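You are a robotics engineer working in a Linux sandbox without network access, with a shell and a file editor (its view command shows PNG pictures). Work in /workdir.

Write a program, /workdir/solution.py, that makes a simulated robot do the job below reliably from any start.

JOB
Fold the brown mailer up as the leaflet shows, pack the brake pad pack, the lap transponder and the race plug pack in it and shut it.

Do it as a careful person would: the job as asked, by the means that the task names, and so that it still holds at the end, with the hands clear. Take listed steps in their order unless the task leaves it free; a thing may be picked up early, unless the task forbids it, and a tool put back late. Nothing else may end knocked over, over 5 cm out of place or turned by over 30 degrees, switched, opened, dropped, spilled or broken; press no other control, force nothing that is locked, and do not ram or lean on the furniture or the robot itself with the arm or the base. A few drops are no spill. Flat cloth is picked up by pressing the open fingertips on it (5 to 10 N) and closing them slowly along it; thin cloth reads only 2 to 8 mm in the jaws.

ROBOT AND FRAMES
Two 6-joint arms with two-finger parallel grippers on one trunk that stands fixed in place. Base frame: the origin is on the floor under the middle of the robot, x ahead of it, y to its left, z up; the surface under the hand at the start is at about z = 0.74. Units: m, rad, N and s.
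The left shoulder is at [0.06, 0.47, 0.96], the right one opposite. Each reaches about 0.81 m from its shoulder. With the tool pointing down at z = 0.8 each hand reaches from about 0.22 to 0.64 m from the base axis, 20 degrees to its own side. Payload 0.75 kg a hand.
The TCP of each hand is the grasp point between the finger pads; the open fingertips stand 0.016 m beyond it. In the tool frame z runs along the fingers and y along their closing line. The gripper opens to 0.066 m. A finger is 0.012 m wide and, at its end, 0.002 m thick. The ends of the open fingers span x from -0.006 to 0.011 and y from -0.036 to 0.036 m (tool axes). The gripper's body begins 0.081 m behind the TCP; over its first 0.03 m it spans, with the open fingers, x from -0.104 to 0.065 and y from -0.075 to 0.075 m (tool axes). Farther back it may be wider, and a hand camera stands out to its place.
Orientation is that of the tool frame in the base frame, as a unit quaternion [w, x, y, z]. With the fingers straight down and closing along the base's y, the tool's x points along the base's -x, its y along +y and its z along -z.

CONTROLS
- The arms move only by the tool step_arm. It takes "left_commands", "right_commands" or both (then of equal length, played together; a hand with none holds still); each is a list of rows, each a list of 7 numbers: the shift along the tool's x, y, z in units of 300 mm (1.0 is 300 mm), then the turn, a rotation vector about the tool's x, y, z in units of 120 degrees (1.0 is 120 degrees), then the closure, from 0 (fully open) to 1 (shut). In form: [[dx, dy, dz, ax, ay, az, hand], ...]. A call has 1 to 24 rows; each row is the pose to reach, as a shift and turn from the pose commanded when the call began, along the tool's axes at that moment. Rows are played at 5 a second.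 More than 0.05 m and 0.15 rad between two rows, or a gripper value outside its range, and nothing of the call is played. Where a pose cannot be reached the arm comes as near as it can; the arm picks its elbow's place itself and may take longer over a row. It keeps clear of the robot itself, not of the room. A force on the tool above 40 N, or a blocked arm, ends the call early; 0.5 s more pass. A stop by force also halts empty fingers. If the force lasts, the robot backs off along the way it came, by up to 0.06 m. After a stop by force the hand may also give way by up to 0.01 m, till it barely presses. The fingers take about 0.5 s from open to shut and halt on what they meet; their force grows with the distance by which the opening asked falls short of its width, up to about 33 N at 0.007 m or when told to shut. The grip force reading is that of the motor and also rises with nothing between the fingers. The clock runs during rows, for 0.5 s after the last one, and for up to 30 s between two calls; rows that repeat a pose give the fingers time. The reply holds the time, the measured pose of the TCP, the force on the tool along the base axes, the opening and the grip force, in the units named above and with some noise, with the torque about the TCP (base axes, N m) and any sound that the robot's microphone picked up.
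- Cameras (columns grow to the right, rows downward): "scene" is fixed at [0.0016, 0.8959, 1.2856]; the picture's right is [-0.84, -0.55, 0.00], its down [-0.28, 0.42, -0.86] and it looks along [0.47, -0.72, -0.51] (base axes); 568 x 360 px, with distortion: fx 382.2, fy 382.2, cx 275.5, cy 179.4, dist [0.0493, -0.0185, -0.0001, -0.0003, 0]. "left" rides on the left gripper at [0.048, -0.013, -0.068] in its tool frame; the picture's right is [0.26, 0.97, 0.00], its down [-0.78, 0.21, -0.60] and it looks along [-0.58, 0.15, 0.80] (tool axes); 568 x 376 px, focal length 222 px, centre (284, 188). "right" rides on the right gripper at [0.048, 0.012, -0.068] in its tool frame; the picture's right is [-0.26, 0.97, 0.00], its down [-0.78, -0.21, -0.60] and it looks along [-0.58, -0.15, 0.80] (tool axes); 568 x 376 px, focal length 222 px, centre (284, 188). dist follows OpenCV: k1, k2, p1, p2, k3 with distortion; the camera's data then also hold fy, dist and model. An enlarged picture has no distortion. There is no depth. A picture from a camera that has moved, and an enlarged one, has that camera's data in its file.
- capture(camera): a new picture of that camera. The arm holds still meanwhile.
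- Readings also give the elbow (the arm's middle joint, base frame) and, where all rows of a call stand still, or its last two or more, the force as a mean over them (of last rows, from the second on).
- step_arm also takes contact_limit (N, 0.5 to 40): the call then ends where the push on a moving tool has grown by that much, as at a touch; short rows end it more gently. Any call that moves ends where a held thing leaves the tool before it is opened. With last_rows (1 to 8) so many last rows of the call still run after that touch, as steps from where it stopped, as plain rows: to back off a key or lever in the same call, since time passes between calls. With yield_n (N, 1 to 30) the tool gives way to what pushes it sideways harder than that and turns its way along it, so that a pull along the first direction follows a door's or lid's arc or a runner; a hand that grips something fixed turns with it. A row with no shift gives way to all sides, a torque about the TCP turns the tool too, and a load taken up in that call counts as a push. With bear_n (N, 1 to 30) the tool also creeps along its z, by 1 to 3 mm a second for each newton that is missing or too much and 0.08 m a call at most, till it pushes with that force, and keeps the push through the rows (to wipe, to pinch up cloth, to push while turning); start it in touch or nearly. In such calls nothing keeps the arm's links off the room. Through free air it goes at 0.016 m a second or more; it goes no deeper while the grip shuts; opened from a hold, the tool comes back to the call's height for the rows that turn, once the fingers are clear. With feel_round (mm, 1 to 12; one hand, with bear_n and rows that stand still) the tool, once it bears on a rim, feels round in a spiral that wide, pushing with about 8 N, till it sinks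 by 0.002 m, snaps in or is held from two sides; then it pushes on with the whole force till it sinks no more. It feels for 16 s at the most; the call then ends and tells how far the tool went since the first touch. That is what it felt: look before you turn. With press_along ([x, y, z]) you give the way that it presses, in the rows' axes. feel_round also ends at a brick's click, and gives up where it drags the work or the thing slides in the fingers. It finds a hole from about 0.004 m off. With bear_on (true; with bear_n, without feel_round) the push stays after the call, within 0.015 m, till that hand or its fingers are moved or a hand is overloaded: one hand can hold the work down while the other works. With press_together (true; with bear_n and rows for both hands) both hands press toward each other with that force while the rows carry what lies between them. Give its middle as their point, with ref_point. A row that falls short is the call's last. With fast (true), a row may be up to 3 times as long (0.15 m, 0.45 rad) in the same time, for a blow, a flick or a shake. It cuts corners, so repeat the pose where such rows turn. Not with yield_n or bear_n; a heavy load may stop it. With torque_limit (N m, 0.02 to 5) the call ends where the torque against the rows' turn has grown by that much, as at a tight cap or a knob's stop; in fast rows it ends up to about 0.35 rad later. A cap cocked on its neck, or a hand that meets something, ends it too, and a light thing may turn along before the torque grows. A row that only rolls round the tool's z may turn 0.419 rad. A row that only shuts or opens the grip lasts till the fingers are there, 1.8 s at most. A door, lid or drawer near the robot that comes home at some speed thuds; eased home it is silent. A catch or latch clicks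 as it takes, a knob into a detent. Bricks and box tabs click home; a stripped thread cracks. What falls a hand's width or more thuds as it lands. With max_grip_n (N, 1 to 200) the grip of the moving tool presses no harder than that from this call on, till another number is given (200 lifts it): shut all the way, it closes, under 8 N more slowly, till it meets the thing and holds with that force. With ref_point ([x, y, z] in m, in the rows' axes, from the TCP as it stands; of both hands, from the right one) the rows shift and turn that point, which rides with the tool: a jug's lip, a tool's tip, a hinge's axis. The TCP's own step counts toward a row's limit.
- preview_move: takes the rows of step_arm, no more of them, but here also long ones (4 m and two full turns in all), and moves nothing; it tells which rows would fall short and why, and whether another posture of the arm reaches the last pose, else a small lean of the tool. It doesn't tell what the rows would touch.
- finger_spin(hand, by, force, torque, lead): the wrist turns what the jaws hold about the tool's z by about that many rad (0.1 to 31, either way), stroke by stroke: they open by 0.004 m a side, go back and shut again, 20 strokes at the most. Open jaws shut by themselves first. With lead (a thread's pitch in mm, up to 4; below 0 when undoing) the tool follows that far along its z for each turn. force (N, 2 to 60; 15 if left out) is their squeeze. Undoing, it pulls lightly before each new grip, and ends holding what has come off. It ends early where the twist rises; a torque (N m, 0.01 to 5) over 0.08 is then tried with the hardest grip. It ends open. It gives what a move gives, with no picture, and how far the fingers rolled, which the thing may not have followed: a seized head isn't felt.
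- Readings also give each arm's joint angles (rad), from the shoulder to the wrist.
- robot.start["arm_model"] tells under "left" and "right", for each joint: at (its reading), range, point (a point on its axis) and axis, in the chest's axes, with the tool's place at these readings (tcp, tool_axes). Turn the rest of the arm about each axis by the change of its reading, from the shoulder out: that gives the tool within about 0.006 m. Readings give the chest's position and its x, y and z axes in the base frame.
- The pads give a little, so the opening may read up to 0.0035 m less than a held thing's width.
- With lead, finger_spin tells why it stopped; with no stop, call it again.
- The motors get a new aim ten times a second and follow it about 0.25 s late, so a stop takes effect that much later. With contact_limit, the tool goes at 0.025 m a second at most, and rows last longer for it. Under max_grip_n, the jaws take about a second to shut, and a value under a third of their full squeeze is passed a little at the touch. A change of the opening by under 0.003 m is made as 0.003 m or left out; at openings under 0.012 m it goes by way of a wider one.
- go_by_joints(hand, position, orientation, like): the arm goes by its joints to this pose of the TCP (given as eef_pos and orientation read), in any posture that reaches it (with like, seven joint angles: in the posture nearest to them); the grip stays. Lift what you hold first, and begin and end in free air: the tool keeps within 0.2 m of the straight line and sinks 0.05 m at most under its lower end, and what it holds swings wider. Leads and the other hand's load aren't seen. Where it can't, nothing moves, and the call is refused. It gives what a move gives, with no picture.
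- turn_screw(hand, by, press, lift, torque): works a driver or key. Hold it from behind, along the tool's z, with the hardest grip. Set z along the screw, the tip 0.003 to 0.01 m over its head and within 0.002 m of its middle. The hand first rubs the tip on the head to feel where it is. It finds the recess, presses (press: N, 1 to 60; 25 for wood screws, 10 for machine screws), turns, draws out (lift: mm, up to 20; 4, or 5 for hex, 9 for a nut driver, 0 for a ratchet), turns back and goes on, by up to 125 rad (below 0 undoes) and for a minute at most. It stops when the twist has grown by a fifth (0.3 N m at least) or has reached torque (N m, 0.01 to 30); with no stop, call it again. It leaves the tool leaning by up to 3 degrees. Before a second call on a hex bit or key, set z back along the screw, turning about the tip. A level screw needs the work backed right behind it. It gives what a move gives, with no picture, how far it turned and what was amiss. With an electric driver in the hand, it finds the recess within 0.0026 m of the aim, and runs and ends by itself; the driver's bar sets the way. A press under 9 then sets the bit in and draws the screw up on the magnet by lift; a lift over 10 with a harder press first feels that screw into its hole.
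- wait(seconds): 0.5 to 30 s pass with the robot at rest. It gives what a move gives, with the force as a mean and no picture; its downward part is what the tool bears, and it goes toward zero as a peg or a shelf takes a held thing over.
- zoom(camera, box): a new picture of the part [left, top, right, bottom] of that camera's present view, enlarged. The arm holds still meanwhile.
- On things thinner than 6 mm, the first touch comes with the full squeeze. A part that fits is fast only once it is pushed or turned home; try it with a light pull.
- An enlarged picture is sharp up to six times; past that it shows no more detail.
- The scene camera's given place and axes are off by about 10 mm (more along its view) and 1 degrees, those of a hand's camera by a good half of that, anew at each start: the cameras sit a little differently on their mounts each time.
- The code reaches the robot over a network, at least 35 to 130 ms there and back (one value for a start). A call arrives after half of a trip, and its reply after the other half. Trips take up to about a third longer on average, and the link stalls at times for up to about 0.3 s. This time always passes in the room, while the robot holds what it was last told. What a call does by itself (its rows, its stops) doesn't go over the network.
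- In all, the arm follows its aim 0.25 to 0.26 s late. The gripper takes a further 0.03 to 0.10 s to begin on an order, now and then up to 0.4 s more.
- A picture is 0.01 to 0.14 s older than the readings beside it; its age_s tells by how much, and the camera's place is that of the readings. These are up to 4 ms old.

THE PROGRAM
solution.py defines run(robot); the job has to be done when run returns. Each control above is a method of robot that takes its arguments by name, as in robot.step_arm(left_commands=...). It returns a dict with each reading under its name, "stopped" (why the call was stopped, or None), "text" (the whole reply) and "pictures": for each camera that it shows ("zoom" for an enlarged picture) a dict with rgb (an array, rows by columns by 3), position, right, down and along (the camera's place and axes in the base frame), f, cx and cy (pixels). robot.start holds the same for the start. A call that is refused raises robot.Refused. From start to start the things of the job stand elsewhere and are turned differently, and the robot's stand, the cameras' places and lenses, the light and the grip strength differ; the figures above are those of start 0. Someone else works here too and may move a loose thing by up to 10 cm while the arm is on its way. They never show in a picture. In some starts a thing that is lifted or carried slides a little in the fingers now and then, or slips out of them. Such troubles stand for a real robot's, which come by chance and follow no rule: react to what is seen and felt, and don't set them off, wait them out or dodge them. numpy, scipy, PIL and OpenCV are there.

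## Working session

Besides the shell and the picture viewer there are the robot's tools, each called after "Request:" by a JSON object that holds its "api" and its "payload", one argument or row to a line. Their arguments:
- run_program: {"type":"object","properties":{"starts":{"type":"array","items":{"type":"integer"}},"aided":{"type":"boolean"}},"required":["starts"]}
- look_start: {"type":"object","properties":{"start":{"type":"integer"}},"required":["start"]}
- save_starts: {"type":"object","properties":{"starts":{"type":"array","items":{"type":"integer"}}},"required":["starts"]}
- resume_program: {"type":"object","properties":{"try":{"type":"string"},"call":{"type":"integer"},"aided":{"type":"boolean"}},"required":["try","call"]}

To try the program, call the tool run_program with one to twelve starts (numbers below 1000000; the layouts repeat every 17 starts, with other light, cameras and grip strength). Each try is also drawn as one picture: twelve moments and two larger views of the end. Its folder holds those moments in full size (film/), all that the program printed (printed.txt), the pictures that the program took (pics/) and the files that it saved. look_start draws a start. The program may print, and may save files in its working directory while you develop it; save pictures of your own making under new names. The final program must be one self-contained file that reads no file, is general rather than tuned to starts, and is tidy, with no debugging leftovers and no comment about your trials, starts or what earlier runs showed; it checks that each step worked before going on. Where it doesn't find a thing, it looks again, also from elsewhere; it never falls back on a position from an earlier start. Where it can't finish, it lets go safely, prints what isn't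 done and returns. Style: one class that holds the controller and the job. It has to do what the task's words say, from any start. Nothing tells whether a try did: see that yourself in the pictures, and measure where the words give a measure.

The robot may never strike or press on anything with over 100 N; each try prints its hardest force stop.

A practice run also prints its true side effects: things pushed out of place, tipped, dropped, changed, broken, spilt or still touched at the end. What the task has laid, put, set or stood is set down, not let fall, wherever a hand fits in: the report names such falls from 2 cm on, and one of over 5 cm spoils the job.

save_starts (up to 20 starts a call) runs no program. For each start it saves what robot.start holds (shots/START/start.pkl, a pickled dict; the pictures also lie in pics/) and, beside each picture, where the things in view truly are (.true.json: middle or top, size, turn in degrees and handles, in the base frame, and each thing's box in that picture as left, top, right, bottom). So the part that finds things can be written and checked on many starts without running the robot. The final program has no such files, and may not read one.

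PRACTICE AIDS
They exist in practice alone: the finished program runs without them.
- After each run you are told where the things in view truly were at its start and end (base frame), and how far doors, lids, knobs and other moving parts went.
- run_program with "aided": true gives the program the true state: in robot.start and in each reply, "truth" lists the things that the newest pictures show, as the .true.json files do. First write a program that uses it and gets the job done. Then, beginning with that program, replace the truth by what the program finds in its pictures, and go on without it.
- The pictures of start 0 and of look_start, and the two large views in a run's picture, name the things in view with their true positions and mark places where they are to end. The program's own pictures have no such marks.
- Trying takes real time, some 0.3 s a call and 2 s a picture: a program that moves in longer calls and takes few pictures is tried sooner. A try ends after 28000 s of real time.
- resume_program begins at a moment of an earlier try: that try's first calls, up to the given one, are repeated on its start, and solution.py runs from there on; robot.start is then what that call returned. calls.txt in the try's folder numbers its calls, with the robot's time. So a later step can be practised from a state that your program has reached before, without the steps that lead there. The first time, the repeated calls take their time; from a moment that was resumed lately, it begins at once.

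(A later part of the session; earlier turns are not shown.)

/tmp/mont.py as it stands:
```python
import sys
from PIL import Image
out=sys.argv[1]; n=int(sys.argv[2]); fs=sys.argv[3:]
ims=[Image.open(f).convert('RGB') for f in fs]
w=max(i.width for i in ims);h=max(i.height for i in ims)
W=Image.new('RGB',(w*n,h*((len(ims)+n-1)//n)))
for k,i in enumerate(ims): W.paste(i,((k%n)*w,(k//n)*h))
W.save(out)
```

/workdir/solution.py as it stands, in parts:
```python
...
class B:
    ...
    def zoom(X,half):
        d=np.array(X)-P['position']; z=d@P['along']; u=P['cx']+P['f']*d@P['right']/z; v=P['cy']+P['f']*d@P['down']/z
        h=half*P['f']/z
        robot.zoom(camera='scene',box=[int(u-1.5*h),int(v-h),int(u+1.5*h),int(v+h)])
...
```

```bash
cd /workdir && cat > dev/kin.py <<'EOF'
import numpy as np, json, pickle, time, cv2
from scipy.spatial.transform import Rotation as Rot
np.set_printoptions(precision=4,suppress=True,linewidth=200)
def quat2R(q): return Rot.from_quat([q[1],q[2],q[3],q[0]]).as_matrix()
DOWN=np.array([[-1.,0,0],[0,1,0],[0,0,-1]])
def rz(a): c,s=np.cos(a),np.sin(a); return np.array([[c,-s,0],[s,c,0],[0,0,1.]])
def ry(a): c,s=np.cos(a),np.sin(a); return np.array([[c,0,s],[0,1.,0],[-s,0,c]])
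def rx(a): c,s=np.cos(a),np.sin(a); return np.array([[1.,0,0],[0,c,-s],[0,s,c]])
def Rz(d): return rz(np.radians(d))
def Ry(d): return ry(np.radians(d))
def Rx(d): return rx(np.radians(d))
def tool(az,tilt,roll=0):
    """fingers lean from straight down by tilt towards azimuth az; roll about tool z"""
    return Rz(az)@Ry(180-tilt)@Rz(roll)
SH={'left':np.array([.06,.47,.9599]),'right':np.array([.06,-.47,.9599])}
SG={'left':np.array([-1,1,1,-1,1,-1.]),'right':np.ones(6)}
LO=np.array([-3.054,-1.815,.035,-3.054,-1.832,-3.054]);HI=np.array([3.054,1.221,3.106,3.054,2.199,3.054])
def q6(h,j): return np.array(j)[[0,1,3,4,5,6]]*SG[h]
def fk(h,q,all=False):
    R0=rz(q[0]); R1=R0@ry(q[1]); e=SH[h]+R1@[.0595,0,.3]; R2=R1@ry(q[2]); w=e+R2[:,2]*.3
    R3=R2@rz(q[3]); R4=R3@ry(q[4]); R5=R4@rz(q[5]); p=w+R5[:,2]*.1997
    if all: return p,R5,[SH[h],SH[h],e,w,w,w],[R0[:,2],R0[:,1],R0[:,1],R2[:,2],R3[:,1],R4[:,2]]
    return p,R5
def ik(h,p,R,flip=False):
    w=p-R[:,2]*.1997-SH[h]; q0=np.arctan2(w[1],w[0]); r=np.hypot(w[0],w[1]); L=np.hypot(.0595,.3); off=np.arctan2(.0595,.3)
    d=np.hypot(r,w[2]); c=(d*d-L*L-.09)/(2*L*.3)
    if abs(c)>1: return None
    b=np.arccos(c); q1=np.arctan2(r,w[2])-np.arctan2(.3*np.sin(b),L+.3*np.cos(b))-off; q2=b+off
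    M=(rz(q0)@ry(q1+q2)).T@R
    q4=np.arccos(np.clip(M[2,2],-1,1)); q3=np.arctan2(M[1,2],M[0,2]); q5=np.arctan2(M[2,1],-M[2,0])
    if flip: q4=-q4; q3=(q3+2*np.pi)%(2*np.pi)-np.pi; q5=(q5+2*np.pi)%(2*np.pi)-np.pi
    return np.array([q0,q1,q2,q3,q4,q5])
EOF
cat > dev/base1.py <<'EOF'
class B:
    def __init__(s,robot):
        s.r=robot; s.last=robot.start
        s.cmd={h:(np.array(robot.start[h+'_eef_pos']),quat2R(robot.start[h+'_orientation'])) for h in('left','right')}
        s.g={'left':0.,'right':0.}; s.log=[]
    def meas(s,h): return np.array(s.last[h+'_eef_pos']),quat2R(s.last[h+'_orientation'])
    def rows(s,h,p,R,g,n):
        p0,R0=s.cmd[h]; d=R0.T@(np.array(p)-p0); w=Rot.from_matrix(R0.T@R).as_rotvec()
        return [list(map(float,list(d*k/n/.3)+list(w*k/n/np.radians(120))+[g])) for k in range(1,n+1)]
    def go(s,h,p,R=None,g=None,v=.04,hold=0,**kw):
        p0,R0=s.cmd[h]; R=R0 if R is None else R; g=s.g[h] if g is None else g; p=np.array(p,float)
        n=int(max(1,np.ceil(np.linalg.norm(p-p0)/v),np.ceil(Rot.from_matrix(R0.T@R).magnitude()/.14)))
        rows=s.rows(h,p,R,g,n); rows+=[rows[-1]]*hold
        s.last=s.r.step_arm(**{h+'_commands':rows},**kw)
        s.cmd[h]=(np.array(p,float),R); s.g[h]=g
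        m,Rm=s.meas(h)
        print(h,'cmd',np.array(p),'err',(m-p)*1000,'rot',np.degrees(Rot.from_matrix(Rm@R.T).as_rotvec()).round(1),'F',s.last[h+'_force'],s.last['stopped'],'t',s.last['time'])
        return s.last
    def shot(s,h,box=None):
        r=s.r.capture(camera=h) if box is None else s.r.zoom(camera=h,box=box)
        P=r['pictures'][h if box is None else 'zoom']
        s.log.append(dict(h=h,P=P,read={k:v for k,v in s.last.items() if k not in('pictures','text')},cmd=s.cmd.get(h),truth=r.get('truth')))
        return P
EOF
cat dev/kin.py dev/base1.py > solution.py; cat >> solution.py <<'EOF'
def run(robot):
    b=B(robot)
    rng=np.random.default_rng(1)
    b.go('right',[.3,-.40,1.05],DOWN)
    for h,sg in(('left',1),('right',-1)):
        for k,(x,y,z,az,tl,ro) in enumerate([(.33,.05,.97,-60,35,0),(.33,.05,.97,0,0,0),(.3,.1,.9,-60,20,0),(.3,.05,.85,-60,30,0),(.36,.15,.85,-90,40,0),(.36,.05,.85,-90,40,90),(.36,.05,.85,-90,40,-90),(.3,.03,.85,-60,30,-90),
              (.45,.1,.9,-45,30,0),(.45,.1,.9,-45,30,-120),(.28,.08,.9,0,30,0),(.28,.12,.82,-30,45,0),(.36,.2,.82,-90,10,0),(.36,.22,.79,-90,30,0)]):
            R=tool(az*sg,tl,ro*sg)
            b.go(h,[x,y*sg,z],R,hold=1)
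            b.shot(h)
            if k==0 or k==1 or k==12 or k==13:
                b.shot(h,[0,0,284,188]); b.shot(h,[284,0,568,188]); b.shot(h,[142,60,426,248])
        b.go(h,[.3,.40*sg,1.0],DOWN,g=1,hold=4); b.shot(h); b.shot(h,[230,110,340,220])
    pickle.dump(b.log,open('log.pkl','wb'))
EOF
```

```text
(no output)
```

Request:
{"api": "run_program", "payload": {
  "starts": [5],
  "aided": true
}}

```text
start 5: the program ran to its end; ended at 86 s after 87 calls; force stops 0; side effects: none; picture: runs/004_start5/film.png
truly, at the start (base frame, m): brown mailer middle [0.361, 0.004, 0.741], turned -90.0 degrees; brake pad pack middle [0.498, 0.306, 0.748], turned 74.0 degrees; brown mailer inside top [0.365, 0.004, 0.743], turned -90.0 degrees; lap transponder middle [0.56, -0.348, 0.749], turned 84.0 degrees; race plug pack middle [0.412, -0.36, 0.751], turned 53.0 degrees; brown mailer left outer wall middle [0.362, 0.122, 0.741], turned to -0.0 degrees (shut 90.0, open 0.0); brown mailer left front ear middle [0.28, 0.113, 0.741], turned to -0.0 degrees (shut 90.0, open 0.0); brown mailer front wall middle [0.278, 0.005, 0.741], turned to 0.0 degrees (shut 90.0, open 0.0); brown mailer left wall top middle [0.363, 0.155, 0.741], turned to 0.0 degrees (shut 90.0, open 0.0); brown mailer left back ear middle [0.444, 0.112, 0.741], turned to 0.0 degrees (shut 90.0, open 0.0); brown mailer back wall middle [0.445, 0.003, 0.741], turned to -0.0 degrees (shut 90.0, open 0.0); brown mailer left inner wall middle [0.363, 0.187, 0.741], turned to 0.0 degrees (shut 90.0, open 0.0); brown mailer right outer wall middle [0.361, -0.114, 0.741], turned to -0.0 degrees (shut 90.0, open 0.0); brown mailer right front ear middle [0.279, -0.104, 0.741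], turned to -0.0 degrees (shut 90.0, open 0.0); brown mailer left lid wing middle [0.528, 0.101, 0.741], turned to 0.0 degrees (shut 90.0, open 0.0); brown mailer lid middle [0.527, 0.003, 0.741], turned to -0.0 degrees (shut 90.0, open 0.0)
truly, at the end (base frame, m): brown mailer middle [0.361, 0.004, 0.741], turned -90.0 degrees; brake pad pack middle [0.498, 0.306, 0.748], turned 74.0 degrees; brown mailer inside top [0.365, 0.004, 0.743], turned -90.0 degrees; lap transponder middle [0.56, -0.348, 0.749], turned 84.0 degrees; race plug pack middle [0.412, -0.36, 0.751], turned 53.0 degrees; brown mailer right inner wall middle [0.36, -0.179, 0.741], turned to 0.0 degrees (shut 90.0, open 0.0); brown mailer left inner wall middle [0.363, 0.187, 0.741], turned to 0.0 degrees (shut 90.0, open 0.0); brown mailer left wall top middle [0.363, 0.155, 0.741], turned to 0.0 degrees (shut 90.0, open 0.0); brown mailer right wall top middle [0.36, -0.147, 0.741], turned to 0.0 degrees (shut 90.0, open 0.0); brown mailer left front ear middle [0.28, 0.113, 0.741], turned to -0.0 degrees (shut 90.0, open 0.0); brown mailer right front ear middle [0.279, -0.104, 0.741], turned to -0.0 degrees (shut 90.0, open 0.0); brown mailer left outer wall middle [0.362, 0.122, 0.741], turned to -0.0 degrees (shut 90.0, open 0.0); brown mailer right outer wall middle [0.361, -0.114, 0.741], turned to -0.0 degrees (shut 90.0, open 0.0); brown mailer right back ear middle [0.443, -0.105, 0.741], turned to 0.0 degrees (shut 90.0, open 0.0); brown mailer left back ear middle [0.444, 0.112, 0.741], turned to 0.0 degrees (shut 90.0, open 0.0)
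truly, parts that move: brown mailer left outer wall turns from 90 (shut) to 0 (open) degrees: -0 at the start, -0 to -0 on the way, -0 at the end; brown mailer left front ear turns from 90 (shut) to 0 (open) degrees: -0 at the start, -0 to -0 on the way, -0 at the end; brown mailer front wall turns from 90 (shut) to 0 (open) degrees: 0 at the start, 0 to 0 on the way, 0 at the end; brown mailer left wall top turns from 90 (shut) to 0 (open) degrees: 0 at the start, 0 to 0 on the way, 0 at the end; brown mailer left back ear turns from 90 (shut) to 0 (open) degrees: 0 at the start, 0 to 0 on the way, 0 at the end; brown mailer back wall turns from 90 (shut) to 0 (open) degrees: -0 at the start, -0 to -0 on the way, -0 at the end; brown mailer left inner wall turns from 90 (shut) to 0 (open) degrees: 0 at the start, 0 to 0 on the way, 0 at the end; brown mailer right outer wall turns from 90 (shut) to 0 (open) degrees: -0 at the start, -0 to -0 on the way, -0 at the end
 4.2] rot [0.  4.3 5.4] F [-7.5, 7.0, 2.8] None t 16.2
left cmd [0.36 0.05 0.85] err [0.8 5.9 5. ] rot [-0.1  3.9  4.9] F [0.0, 0.3, 1.6] None t 21.6
left cmd [0.3  0.03 0.85] err [ 0.1  4.7 -4.3] rot [1.3 4.8 5.4] F [1.2, -0.1, -7.2] None t 23.3
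left cmd [0.45 0.1  0.9 ] err [-4.2 16.2 -8. ] rot [0.5 4.8 5.1] F [-3.7, 4.0, -2.8] None t 26.2
left cmd [0.45 0.1  0.9 ] err [-2.6 14.4 -5.1] rot [0.1 4.6 5.2] F [-2.5, 1.8, 0.6] None t 30.1
left cmd [0.28 0.08 0.9 ] err [ 2.4 -1.   3.4] rot [0.7 4.3 5.4] F [3.8, -10.2, -1.3] None t 33.2
left cmd [0.28 0.12 0.82] err [-4.8 -4.4 12.8] rot [-0.4  3.9  5.5] F [-0.1, -2.7, 1.4] None t 35.0
left cmd [0.36 0.2  0.82] err [-16.8   4.3   4.9] rot [-0.3  4.2  5.7] F [-7.0, 5.9, 2.0] None t 37.8
left cmd [0.36 0.22 0.79] err [-16.7   1.2   8.4] rot [-0.5  3.8  5.1] F [0.7, 0.4, 3.8] None t 39.5
left cmd [0.3 0.4 1. ] err [-22.1  -2.2   4.8] rot [-0.5  4.8  4.9] F [1.4, -1.0, -4.8] None t 43.6
right cmd [ 0.33 -0.05  0.97] err [-0.1 -3.1 -1.8] rot [-0.5 -0.2 -0.3] F [-5.7, -8.3, -0.3] None t 46.6
right cmd [ 0.33 -0.05  0.97] err [-1.1 -0.7  1.2] rot [-0.2 -0.3  0.5] F [-8.4, -12.2, -3.8] None t 49.6
right cmd [ 0.3 -0.1  0.9] err [-0.3  0.4 -5.2] rot [-0.7  0.1  0.1] F [6.8, 9.7, -2.1] None t 52.4
right cmd [ 0.3  -0.05  0.85] err [1.  1.1 5.9] rot [ 0.  -0.4  0. ] F [0.4, 0.5, 4.1] None t 53.6
right cmd [ 0.36 -0.15  0.85] err [1.4 0.2 2.9] rot [ 0.3 -0.5 -0.2] F [-1.8, -1.0, 2.0] None t 55.3
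right cmd [ 0.36 -0.05  0.85] err [-0.8 -7.6  2. ] rot [-0.3  3.8 -4.4] F [-6.9, -6.5, 2.9] None t 58.4
right cmd [ 0.36 -0.05  0.85] err [ 0.  -6.1  2.2] rot [-0.4  3.4 -4.3] F [-2.9, -3.7, 2.2] None t 63.8
right cmd [ 0.3  -0.03  0.85] err [ 0.5 -5.2 -6.6] rot [-1.7  4.2 -4.4] F [-0.8, -1.8, -6.0] None t 65.5
right cmd [ 0.45 -0.1   0.9 ] err [ -4.6 -14.1 -11. ] rot [-0.7  4.4 -4.6] F [-5.1, -3.9, -2.7] None t 68.3
right cmd [ 0.45 -0.1   0.9 ] err [ -3.7 -12.7  -8.1] rot [-0.9  4.3 -4. ] F [-2.3, -1.7, -1.0] None t 72.2
right cmd [ 0.28 -0.08  0.9 ] err [2.8 2.8 3.4] rot [-0.6  3.8 -4.7] F [2.2, 4.1, -1.9] None t 75.2
right cmd [ 0.28 -0.12  0.82] err [-3.5  5.6 13.2] rot [ 0.1  3.1 -4.6] F [-0.6, 3.0, 2.2] None t 77.1
right cmd [ 0.36 -0.2   0.82] err [-14.9  -4.    4.2] rot [-0.1  3.8 -4.8] F [-7.4, -5.0, 0.5] None t 79.9
right cmd [ 0.36 -0.22  0.79] err [-14.    0.1   7.9] rot [ 0.1  3.2 -4.2] F [2.0, 0.8, 5.2] None t 81.6
right cmd [ 0.3 -0.4  1. ] err [-18.7   2.5   4. ] rot [ 0.2  4.5 -4.2] F [-0.9, 0.8, -7.0] None t 85.7
```

```bash
cd /workdir && head -8 runs/004_start5/printed.txt; ls runs/004_start5; python3 - <<'EOF'
import pickle,numpy as np
exec(open('dev/kin.py').read())
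L=pickle.load(open('runs/004_start5/log.pkl','rb'))
seen=set()
for l in L:
    h=l['h'];r=l['read']
    if r['time'] in seen: continue
    seen.add(r['time'])
    q=q6(h,r[h+'_joint angles']); p,R=fk(h,q)
    qc=ik(h,*l['cmd'])
    if len(seen)<8: print(h,q.round(2),(p-r[h+'_eef_pos'])*1000,None if qc is None else qc.round(2),[k for k in r if not k.startswith(('left_','right_','chest'))])
print(len(L))
EOF
python3 /tmp/mont.py /tmp/a.png 3 $(ls runs/004_start5/pics/*.png | tail -n +4 | head -15)
```

```text
right cmd [ 0.3  -0.4   1.05] err [ 1.5  1.5 -0.8] rot [ 0.2 -0.1  0. ] F [8.0, 1.7, 1.6] None t 2.0
left cmd [0.33 0.05 0.97] err [-1.1 -1.  -5.4] rot [ 0.6  0.1 -0.1] F [6.5, -9.9, -0.8] None t 4.5
left cmd [0.33 0.05 0.97] err [-0.6  1.4  2.5] rot [-0.2 -0.3 -0.5] F [-7.2, 10.5, -2.4] None t 7.5
left cmd [0.3 0.1 0.9] err [-0.6 -1.4 -4.2] rot [ 0.5  0.2 -0.1] F [6.1, -9.5, -1.1] None t 10.2
left cmd [0.3  0.05 0.85] err [ 0.1 -2.   6.8] rot [-0.6 -0.3 -0.3] F [-0.4, -0.5, 3.6] None t 11.4
left cmd [0.36 0.15 0.85] err [-1.4  0.5  3.3] rot [-0.4 -0.2  0.3] F [-4.9, 4.3, 3.1] None t 13.1
left cmd [0.36 0.05 0.85] err [0.4 7.4 4.2] rot [0.  4.3 5.4] F [-7.5, 7.0, 2.8] None t 16.2
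left cmd [0.36 0.05 0.85] err [0.8 5.9 5. ] rot [-0.1  3.9  4.9] F [0.0, 0.3, 1.6] None t 21.6
calls.txt
film
film.png
log.pkl
pics
printed.txt
solution.py
left [-0.99  0.17  1.79 -0.06  0.58  0.1 ] [ 0.139  -0.024  -0.0168] [-0.99  0.16  1.79 -0.07  0.58  0.11] ['stopped', 'time', "left joints allow a turn about the tool's z of", 'truth']
left [-1.    0.51  1.14  0.    1.49 -0.99] [-0.0995 -0.0737 -0.0711] [-1.    0.52  1.13  0.    1.5  -1.  ] ['stopped', 'time', "left joints allow a turn about the tool's z of", 'truth']
left [-0.99  0.21  1.92 -0.03  0.68  0.08] [ 0.0408  0.1546 -0.4085] [-0.99  0.19  1.92 -0.03  0.68  0.08] ['stopped', 'time', "left joints allow a turn about the tool's z of", 'truth']
left [-1.06  0.34  1.94  0.01  0.33 -0.01] [-0.6892  0.0746 -1.0653] [-1.05  0.35  1.94  0.01  0.32 -0.01] ['stopped', 'time', "left joints allow a turn about the tool's z of", 'truth']
left [-0.57  0.32  2.08 -1.13  0.64  1.91] [-0.0676  0.255   0.1101] [-0.57  0.33  2.07 -1.12  0.65  1.9 ] ['stopped', 'time', "left joints allow a turn about the tool's z of", 'truth']
left [-0.76  0.46  1.82 -1.01  0.58  3.05] [-0.2169  0.1694 -0.1875] [-0.77  0.48  1.8  -1.01  0.57 -3.11] ['stopped', 'time', 'left hand out of reach, approached as far as the arm can', "left joints allow a turn about the tool's z of", 'truth']
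left [-0.76  0.46  1.82 -1.01  0.58 -0.08] [-0.7266 -0.1633 -0.2619] [-0.77  0.48  1.8  -1.01  0.57  0.03] ['stopped', 'time', "left joints allow a turn about the tool's z of", 'truth']
56
```

View /tmp/a.png

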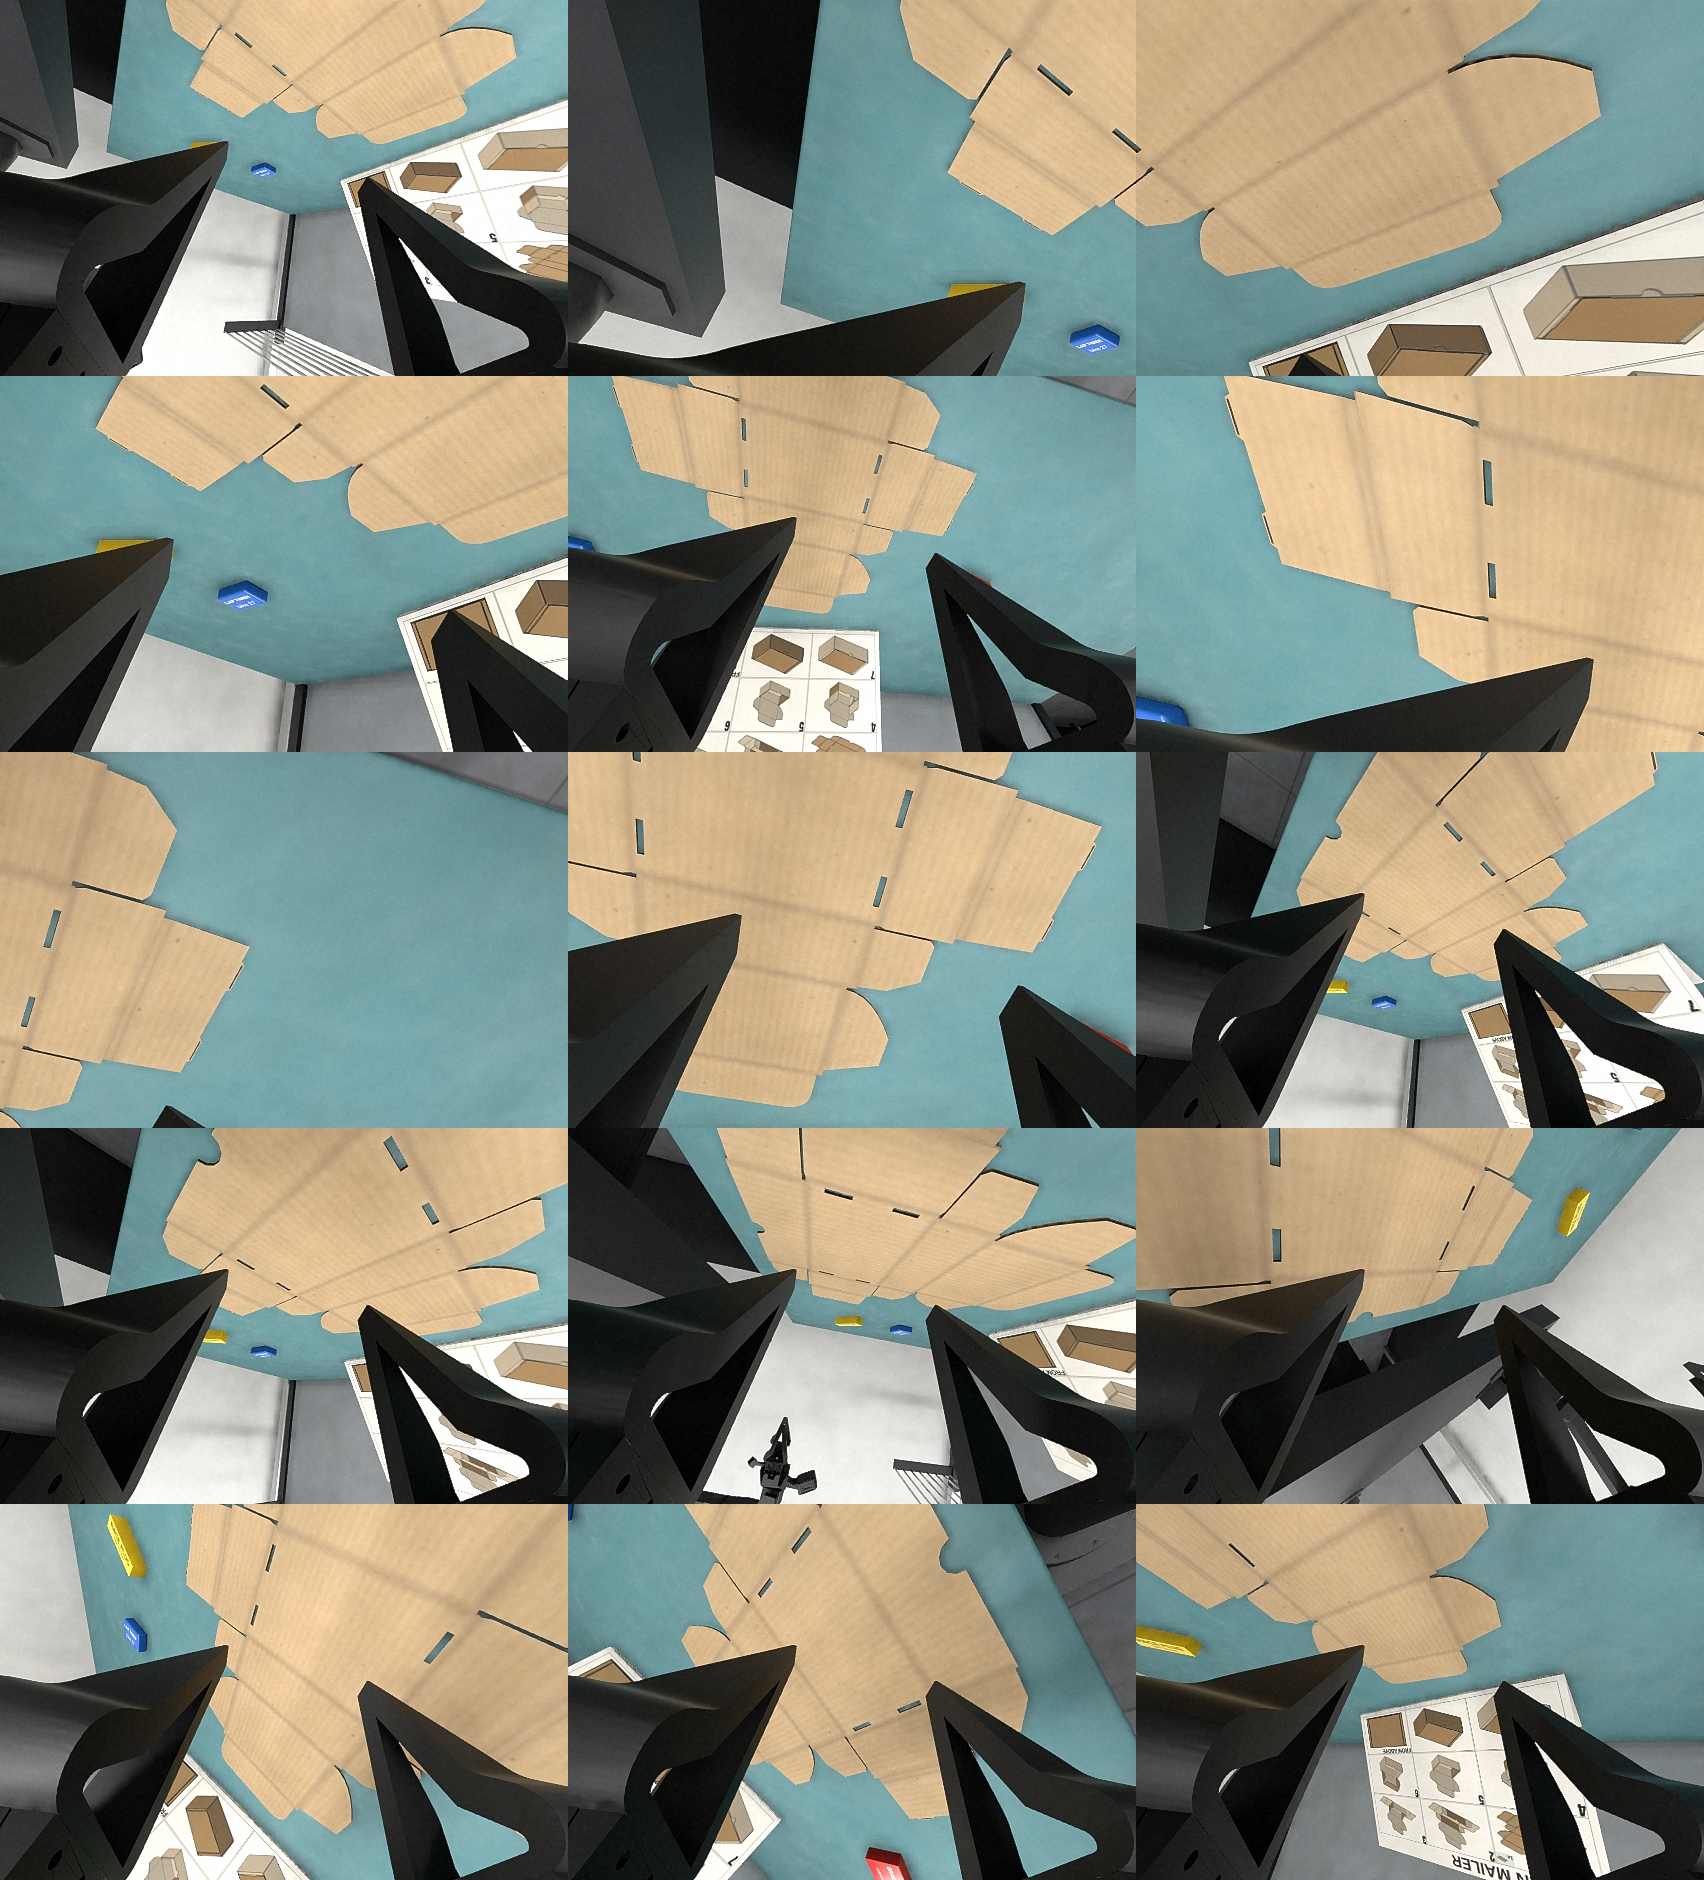

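```bash
cd /workdir && cat > dev/vis0.py <<'EOF'
exec(open('/workdir/dev/kin.py').read())
def camR(P): return np.c_[P['right'],P['down'],P['along']]
def project(P,X,R=None,c=None):
    R=camR(P) if R is None else R; c=np.array(P['position']) if c is None else c
    d=(X-c)@R; x=d[...,0]/d[...,2]; y=d[...,1]/d[...,2]
    if 'dist' in P:
        k1,k2,p1,p2,k3=P['dist']; r2=x*x+y*y; s=1+k1*r2+k2*r2*r2+k3*r2**3
        x,y=x*s+2*p1*x*y+p2*(r2+2*x*x),y*s+p1*(r2+2*y*y)+2*p2*x*y
    return np.stack([P['cx']+P['f']*x,P['cy']+P.get('fy',P['f'])*y],-1),d[...,2]
def rect(P,o,yaw,box,res,z=.743,R=None,c=None):
    u=np.arange(box[0],box[1],res); v=np.arange(box[3],box[2],-res); U,V=np.meshgrid(u,v)
    X=np.stack([U,V,0*U],-1)@Rz(yaw).T+[o[0],o[1],z]
    uv,d=project(P,X,R,c); uv[d<.01]=-1e4
    return cv2.remap(P['rgb'],(uv[...,0]-.5).astype('f4'),(uv[...,1]-.5).astype('f4'),cv2.INTER_CUBIC)
def save(f,im): cv2.imwrite(f,np.ascontiguousarray(im[...,::-1]))
EOF
python3 - <<'EOF'
exec(open('/workdir/dev/vis0.py').read())
L=pickle.load(open('runs/004_start5/log.pkl','rb'))
ims=[]
for i in (4,5,7,32):
    im=rect(L[i]['P'],(.361,.004),-90.3,(-.23,.23,-.13,.29),.0006)
    for u in(-.0883,.0883,-.154,.154,0): x=int((u+.23)/.0006); im[:,x]=(255,0,0)
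    for v in(-.054,.054,.113,.2173,0): y=int((.29-v)/.0006); im[y]=(255,0,0)
    ims.append(im)
save('/tmp/a.png',np.vstack([np.hstack(ims[:2]),np.hstack(ims[2:])]))
EOF
```

```text
(no output)
```

View /tmp/a.png

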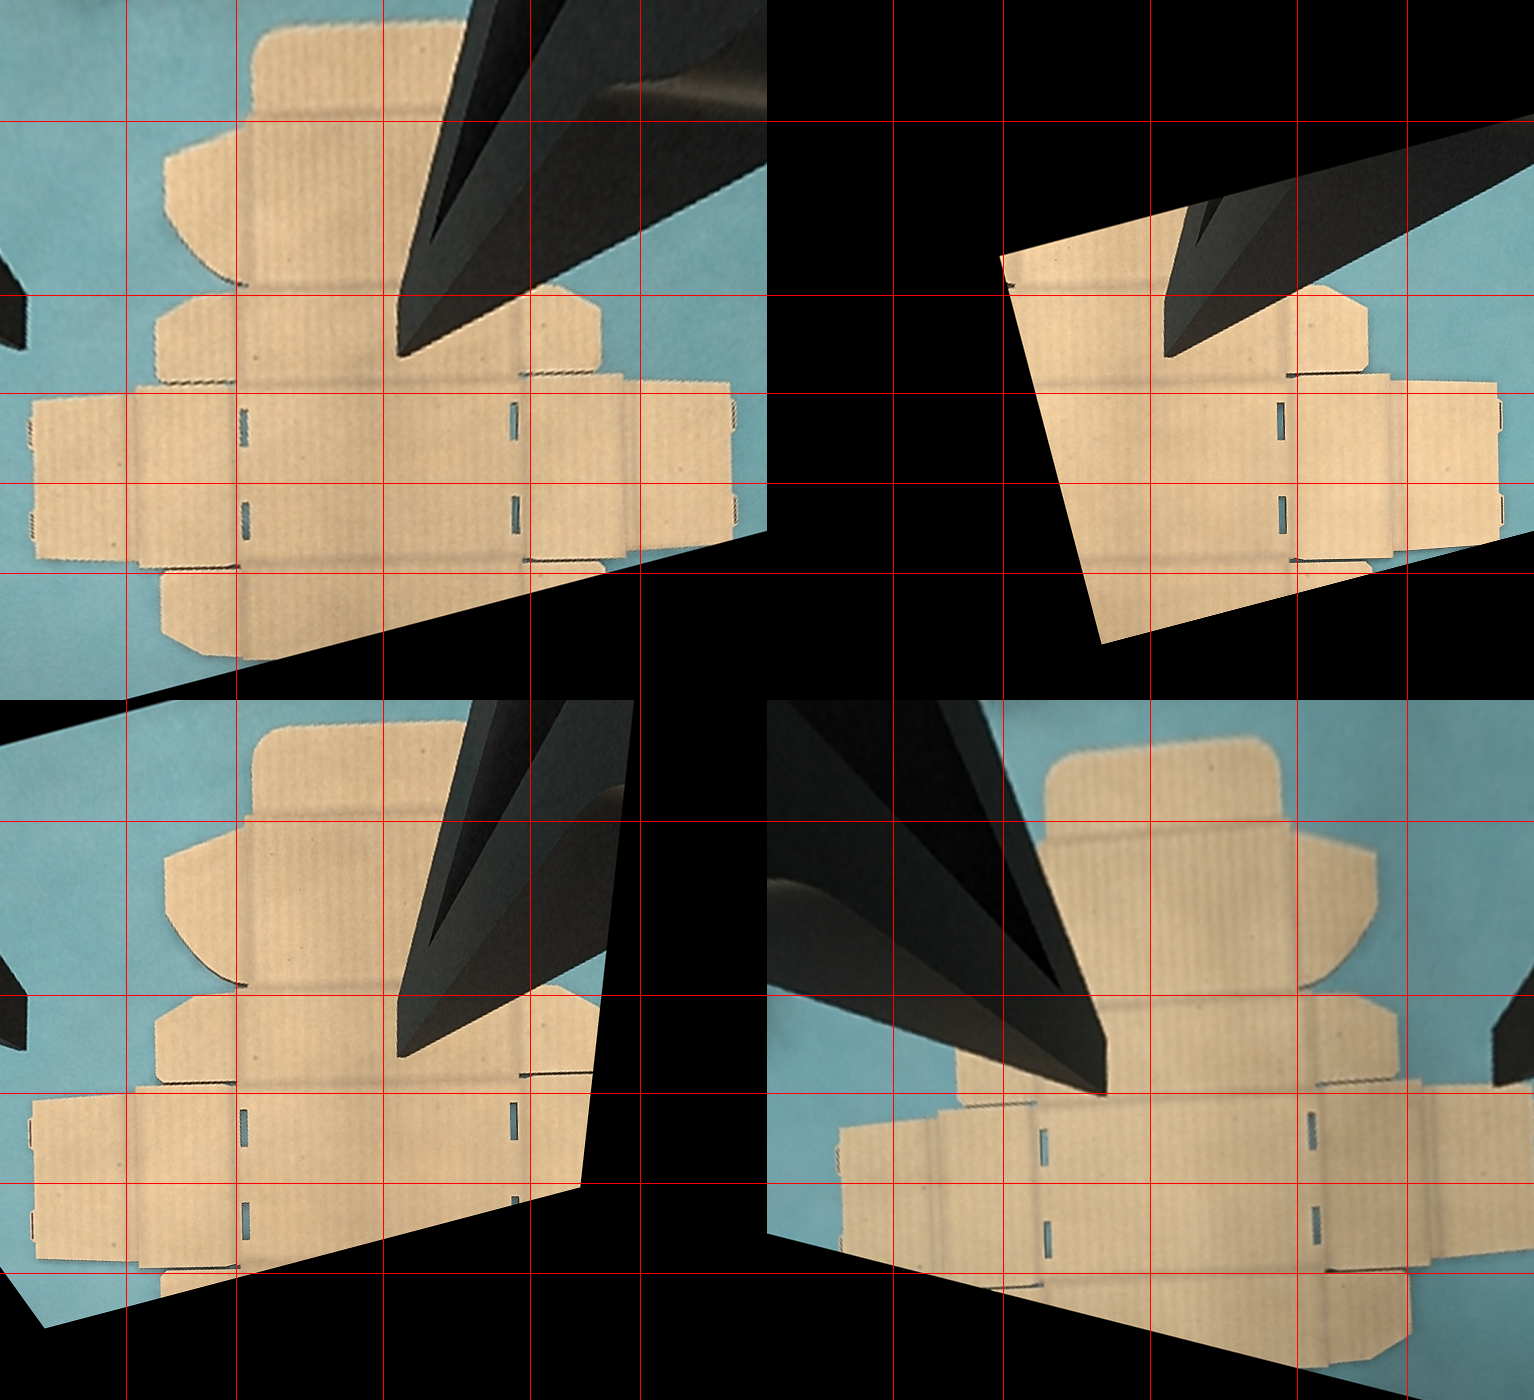

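```bash
cd /workdir && cat > dev/ba0.py <<'EOF'
exec(open('/workdir/dev/vis0.py').read())
from scipy.optimize import least_squares
from scipy.ndimage import map_coordinates
L=pickle.load(open('runs/004_start5/log.pkl','rb'))
# right-half chains, card on the left when walking (counter-clockwise)
CH=[[(0,-102),(5.5,-103.5),(9.5,-107.5),(11,-113),(85,-113)],[(86,-111),(108,-111),(132.5,-98),(132.5,-60),(130,-57),(90,-57)],
[(90,-55.5),(147.4,-55.5)],[(148,-51.5),(154,-51.5),(210,-47.5),(210,-39)],[(210,-17),(210,17)],[(210,39),(210,47.5),(154,51.5),(148,51.5)],[(147.4,55.5),(90,55.5)],
[(90,57),(130,57),(132.5,60),(132.5,98),(108,111),(86,111)],[(82,114.5),(93,119),(104,127),(116,141),(128,163),(128,192),(80,211)],[(74,219),(74,255),(72,262.5),(66.5,268),(59,270),(0,270)],
[(79,17),(79,39),(84,39),(84,17),(79,17)],[(79,-39),(79,-17),(84,-17),(84,-39),(79,-39)]]
V=np.array([p for c in CH for p in c],float)/1000; seg=[];k=0
for c in CH:
    seg+=[(k+i,k+i+1) for i in range(len(c)-1)]; k+=len(c)
S=[]
for a,b in seg:
    l=np.linalg.norm(V[a]-V[b]); n=max(1,int(l/.004))
    for t in (np.arange(n)+.5)/n:
        for m in(1,-1): S.append((a,b,t,m))
S=np.array(S); ia=S[:,0].astype(int); ib=S[:,1].astype(int); tt=S[:,2:3]; mm=S[:,3]
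def pts(V):
    p=V[ia]*(1-tt)+V[ib]*tt; d=V[ib]-V[ia]; d/=np.linalg.norm(d,axis=1)[:,None]; n=np.c_[d[:,1],-d[:,0]]
    p=p*np.c_[mm,1+0*mm]; n=n*np.c_[mm,1+0*mm]
    return np.c_[p,0*mm],np.c_[n,0*mm]
O=np.array([.361,.004,.7428]); RB=Rz(-90.35)
def pose(P,x):
    return Rot.from_rotvec(x[:3]).as_matrix()@RB.T@Rot.from_matrix(camR(P)).as_matrix(), RB.T@(P['position']-O)+x[3:]
def match(P,x,V,w):
    R,c=pose(P,x); X,N=pts(V); uv,z=project(P,X,R,c); uv2,_=project(P,X+N*1e-4,R,c)
    T=np.c_[-N[:,1],N[:,0],N[:,2]]; t=project(P,X+T*1e-4,R,c)[0]-uv; n=np.c_[t[:,1],-t[:,0]]; n/=np.linalg.norm(n,axis=1)[:,None]; sc=((uv2-uv)*n).sum(1)/1e-4; n*=np.sign(sc)[:,None]; sc=abs(sc)
    H,W=P['rgb'].shape[:2]; W_=int(np.clip(w*np.median(sc[z>0]),2,60))
    s=np.arange(-W_-3,W_+3.01,.5); Q=uv[:,None]+s[None,:,None]*n[:,None]
    im=cv2.GaussianBlur(P['rgb'].astype('f4'),(0,0),.6)
    pr=np.stack([map_coordinates(im[...,k],[Q[...,1]-.5,Q[...,0]-.5],order=1,cval=np.nan) for k in range(3)],-1)
    r=pr[...,0]; g=r[:,4:-8]*0+r[:,5:-7]-r[:,7:-5]; ins=pr[:,1:-11]; card=(ins[...,0]>ins[...,2]*1.25)&(ins[...,0]>110)
    far=pr[:,12:]
    g=np.nan_to_num(g*card); j=g.argmax(1); i=np.arange(len(j)); jj=np.clip(j,1,g.shape[1]-2)
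    a,b,cc=g[i,jj-1],g[i,jj],g[i,jj+1]; off=.5*(a-cc)/np.minimum(a-2*b+cc,-1e-6)
    d=s[jj+6]+np.clip(off,-1,1)*.5
    e=uv+n*d[:,None]; fm=P['fm']; ok=(z>.02)&(b>18)&(j==jj)&(e[:,0]>3)&(e[:,0]<W-3)&(e[:,1]>3)&(e[:,1]<H-3)&(sc>500)
    ei=np.clip(np.nan_to_num(e),0,[W-1,H-1]).astype(int); ok&=~fm[ei[:,1],ei[:,0]]
    return np.where(ok)[0],e[ok],n[ok]
def res(P,x,XN,m):
    R,c=pose(P,x); return ((project(P,XN[m[0]],R,c)[0]-m[1])*m[2]).sum(1)
use=[]
for i,l in enumerate(L):
    P=l['P']; dk=(P['rgb'].max(2)<75).astype('u1'); dk=cv2.morphologyEx(dk,cv2.MORPH_OPEN,np.ones((9,9),'u1')); P['fm']=cv2.dilate(dk,np.ones((13,13),'u1'))>0
    x=np.zeros(6)
    for w in(.02,.014,.008,.005,.003,.002):
        m=match(P,x,V,w)
        if len(m[0])<40: break
        X=pts(V)[0]
        x=least_squares(lambda x:np.r_[res(P,x,X,m),x[:3]*20,x[3:]*100],x,loss='cauchy',f_scale=max(1,w*300),x_scale=.01).x
    else:
        r=res(P,x,X,m)
        if len(r)>120 and np.median(abs(r))<1: use.append(i)
        l['x']=x
V0=V.copy()
for it in range(6):
    ms={i:match(L[i]['P'],L[i]['x'],V,.002) for i in use}
    def f(v):
        X=pts(v.reshape(-1,2))[0]; return np.r_[np.concatenate([res(L[i]['P'],L[i]['x'],X,ms[i]) for i in use]),(v-V0.ravel())*500]
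    V=least_squares(f,V.ravel(),loss='cauchy',f_scale=.7,x_scale=.001,max_nfev=6).x.reshape(-1,2)
    X=pts(V)[0]
    for i in use:
        P=L[i]['P']; L[i]['x']=least_squares(lambda x:np.r_[res(P,x,X,ms[i]),x[:3]*10,x[3:]*50],L[i]['x'],loss='cauchy',f_scale=.7,x_scale=.01).x
k=0
for c in CH: print([tuple(map(float,(p*1000).round(1))) for p in V[k:k+len(c)]]); k+=len(c)
for i in use:
    l=L[i]; r=res(l['P'],l['x'],X,ms[i]); print(i,l['h'],len(r),'%.2f'%np.median(abs(r)),np.degrees(RB@l['x'][:3]).round(2),(RB@l['x'][3:]*1000).round(1))
pickle.dump((V,CH,[(i,L[i]['x']) for i in use]),open('/tmp/ba.pkl','wb'))
ims=[]
for i in use:
    P=L[i]['P'];R,c=pose(P,L[i]['x'])
    P2=dict(P); P2['rgb']=np.where(P['fm'][...,None],0,P['rgb']).astype('u1')
    im=rect(P2,(0,0),0,(-.22,.22,-.125,.28),.0003,0,R,c).astype('f4'); u=np.arange(-.22,.22,.0003);v=np.arange(.28,-.125,-.0003);U,W=np.meshgrid(u,v);D=np.stack([U,W,0*U],-1)-c
    d=np.linalg.norm(D,axis=2); w=(cv2.erode((im.min(2)>8).astype('u1'),np.ones((9,9),'u1'))>0)*(P['f']*c[2]/d**2/1000)**6
    ims.append((im*w[...,None],w))
    if len(ims)>1: ims=[(ims[0][0]+ims[1][0],ims[0][1]+ims[1][1])]
im=(ims[0][0]/(ims[0][1][...,None]+1e-20)).astype('u1')
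for p in pts(V)[0]: cv2.circle(im,(int(round((p[0]+.22)/.0003)),int(round((.28-p[1])/.0003))),1,(255,0,0),-1)
save('/tmp/a.png',im)
EOF
time python3 dev/ba0.py 2>&1 | grep -v Warn
```

```text
[(0.0, -102.0), (5.5, -103.4), (9.5, -107.5), (11.0, -112.9), (85.0, -112.8)]
[(86.0, -110.8), (109.4, -109.2), (134.4, -95.0), (134.4, -60.4), (129.7, -57.3), (90.0, -57.2)]
[(90.0, -55.4), (147.4, -55.5)]
[(148.0, -51.2), (154.0, -51.2), (210.4, -48.3), (210.4, -39.0)]
[(210.4, -17.0), (210.5, 17.0)]
[(210.5, 39.0), (210.6, 48.2), (154.0, 51.0), (148.0, 50.9)]
[(147.4, 55.4), (90.0, 55.1)]
[(90.0, 57.1), (129.8, 57.3), (134.6, 60.4), (134.7, 94.9), (109.7, 109.2), (86.0, 110.6)]
[(81.7, 115.7), (92.9, 120.1), (103.0, 127.6), (115.2, 141.3), (126.9, 159.6), (126.9, 193.6), (79.8, 210.2)]
[(72.6, 219.0), (72.2, 254.5), (67.3, 262.5), (66.1, 263.5), (58.1, 270.3), (0.0, 270.7)]
[(79.2, 17.0), (79.3, 39.5), (83.8, 39.5), (83.8, 16.9), (79.0, 16.9)]
[(79.2, -39.0), (79.2, -17.0), (83.8, -17.0), (83.8, -39.7), (79.0, -39.7)]
0 left 183 0.10 [ 0.89 -0.09 -1.15] [-8.8  5.7 -2.8]
2 left 146 0.07 [ 0.83 -0.05 -1.16] [-8.7  6.1 -2.5]
3 left 162 0.08 [ 0.89 -0.08 -1.17] [-8.6  5.7 -2.5]
4 left 306 0.11 [ 0.79  0.06 -1.18] [-7.2 -4.7  2.6]
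6 left 163 0.12 [ 0.66  0.12 -1.2 ] [-7.  -4.1  3.3]
7 left 249 0.11 [ 0.82  0.07 -1.16] [-7.1 -4.9  2.7]
8 left 192 0.11 [ 0.67  0.23 -1.21] [-8.7  6.2  0.5]
9 left 181 0.11 [ 0.88 -0.08 -1.09] [-8.6  6.  -1.7]
10 left 228 0.14 [-0.96  0.08 -1.76] [-6.1  7.5 -2.6]
11 left 175 0.12 [-0.05  0.48 -2.06] [ 8.4  6.6 -3.2]
12 left 184 0.09 [-0.19 -0.32 -1.42] [-7.4 -3.4  7.9]
13 left 251 0.09 [ 1.33 -0.35 -0.92] [-2.1 -7.1  4.6]
14 left 136 0.08 [ 0.87  0.28 -1.16] [-10.5   2.   -0.3]
15 left 189 0.10 [ 1.39  0.3  -0.91] [ 4.7 -6.3  5.5]
16 left 237 0.11 [ 1.43 -0.27 -0.62] [-4.9 -5.9 -1.3]
17 left 136 0.14 [ 0.75 -1.79 -0.24] [-4.7 -3.1 -3.2]
18 left 170 0.12 [-0.03  0.93 -1.46] [-6.2  8.7  2.9]
25 left 209 0.12 [-1.05  0.39 -1.71] [-6.6  6.8 -0.5]
26 left 165 0.11 [ 0.36  0.55 -1.08] [-8.3 -9.7  5.7]
28 right 173 0.13 [ 2.94  0.74 -2.26] [-6.4  7.8  3.7]
29 right 145 0.13 [ 2.98  0.69 -2.28] [-6.7  7.9  3.6]
31 right 134 0.11 [ 2.97  0.63 -2.26] [-6.7  8.   3.2]
32 right 273 0.09 [ 2.54 -0.59 -2.61] [-3.5  7.  -0.6]
33 right 154 0.09 [ 2.64 -0.67 -2.62] [-4.   6.5 -0.2]
35 right 250 0.11 [ 2.54 -0.67 -2.62] [-3.9  7.  -0.5]
36 right 174 0.10 [ 2.7   0.2  -2.72] [-6.5  9.   1.4]
37 right 177 0.13 [ 2.9   0.73 -2.49] [-7.   9.1  3. ]
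38 right 224 0.14 [-0.34  0.35 -3.61] [-5.2  1.5  1.3]
39 right 151 0.15 [ 0.01  0.09 -3.76] [-5.3 -2.7  0.9]
40 right 174 0.11 [ 0.63  0.16 -3.76] [0.7 3.2 1. ]
41 right 250 0.11 [ 3.08  0.28 -2.62] [-2.   4.2  4.6]
42 right 131 0.10 [ 2.73 -0.23 -2.58] [-4.   7.7  3.1]
43 right 181 0.09 [ 2.88 -0.8  -2.68] [-2.3 -0.3  4.5]
44 right 234 0.10 [ 3.57  0.47 -1.58] [-5.6  8.   1.9]
46 right 171 0.12 [ 1.29 -0.83 -3.28] [-5.4  6.8 -0.5]
53 right 198 0.15 [-0.53 -0.19 -3.63] [-4.9  2.   0.5]
real	0m33.152s
user	0m35.278s
sys	0m3.410s
```

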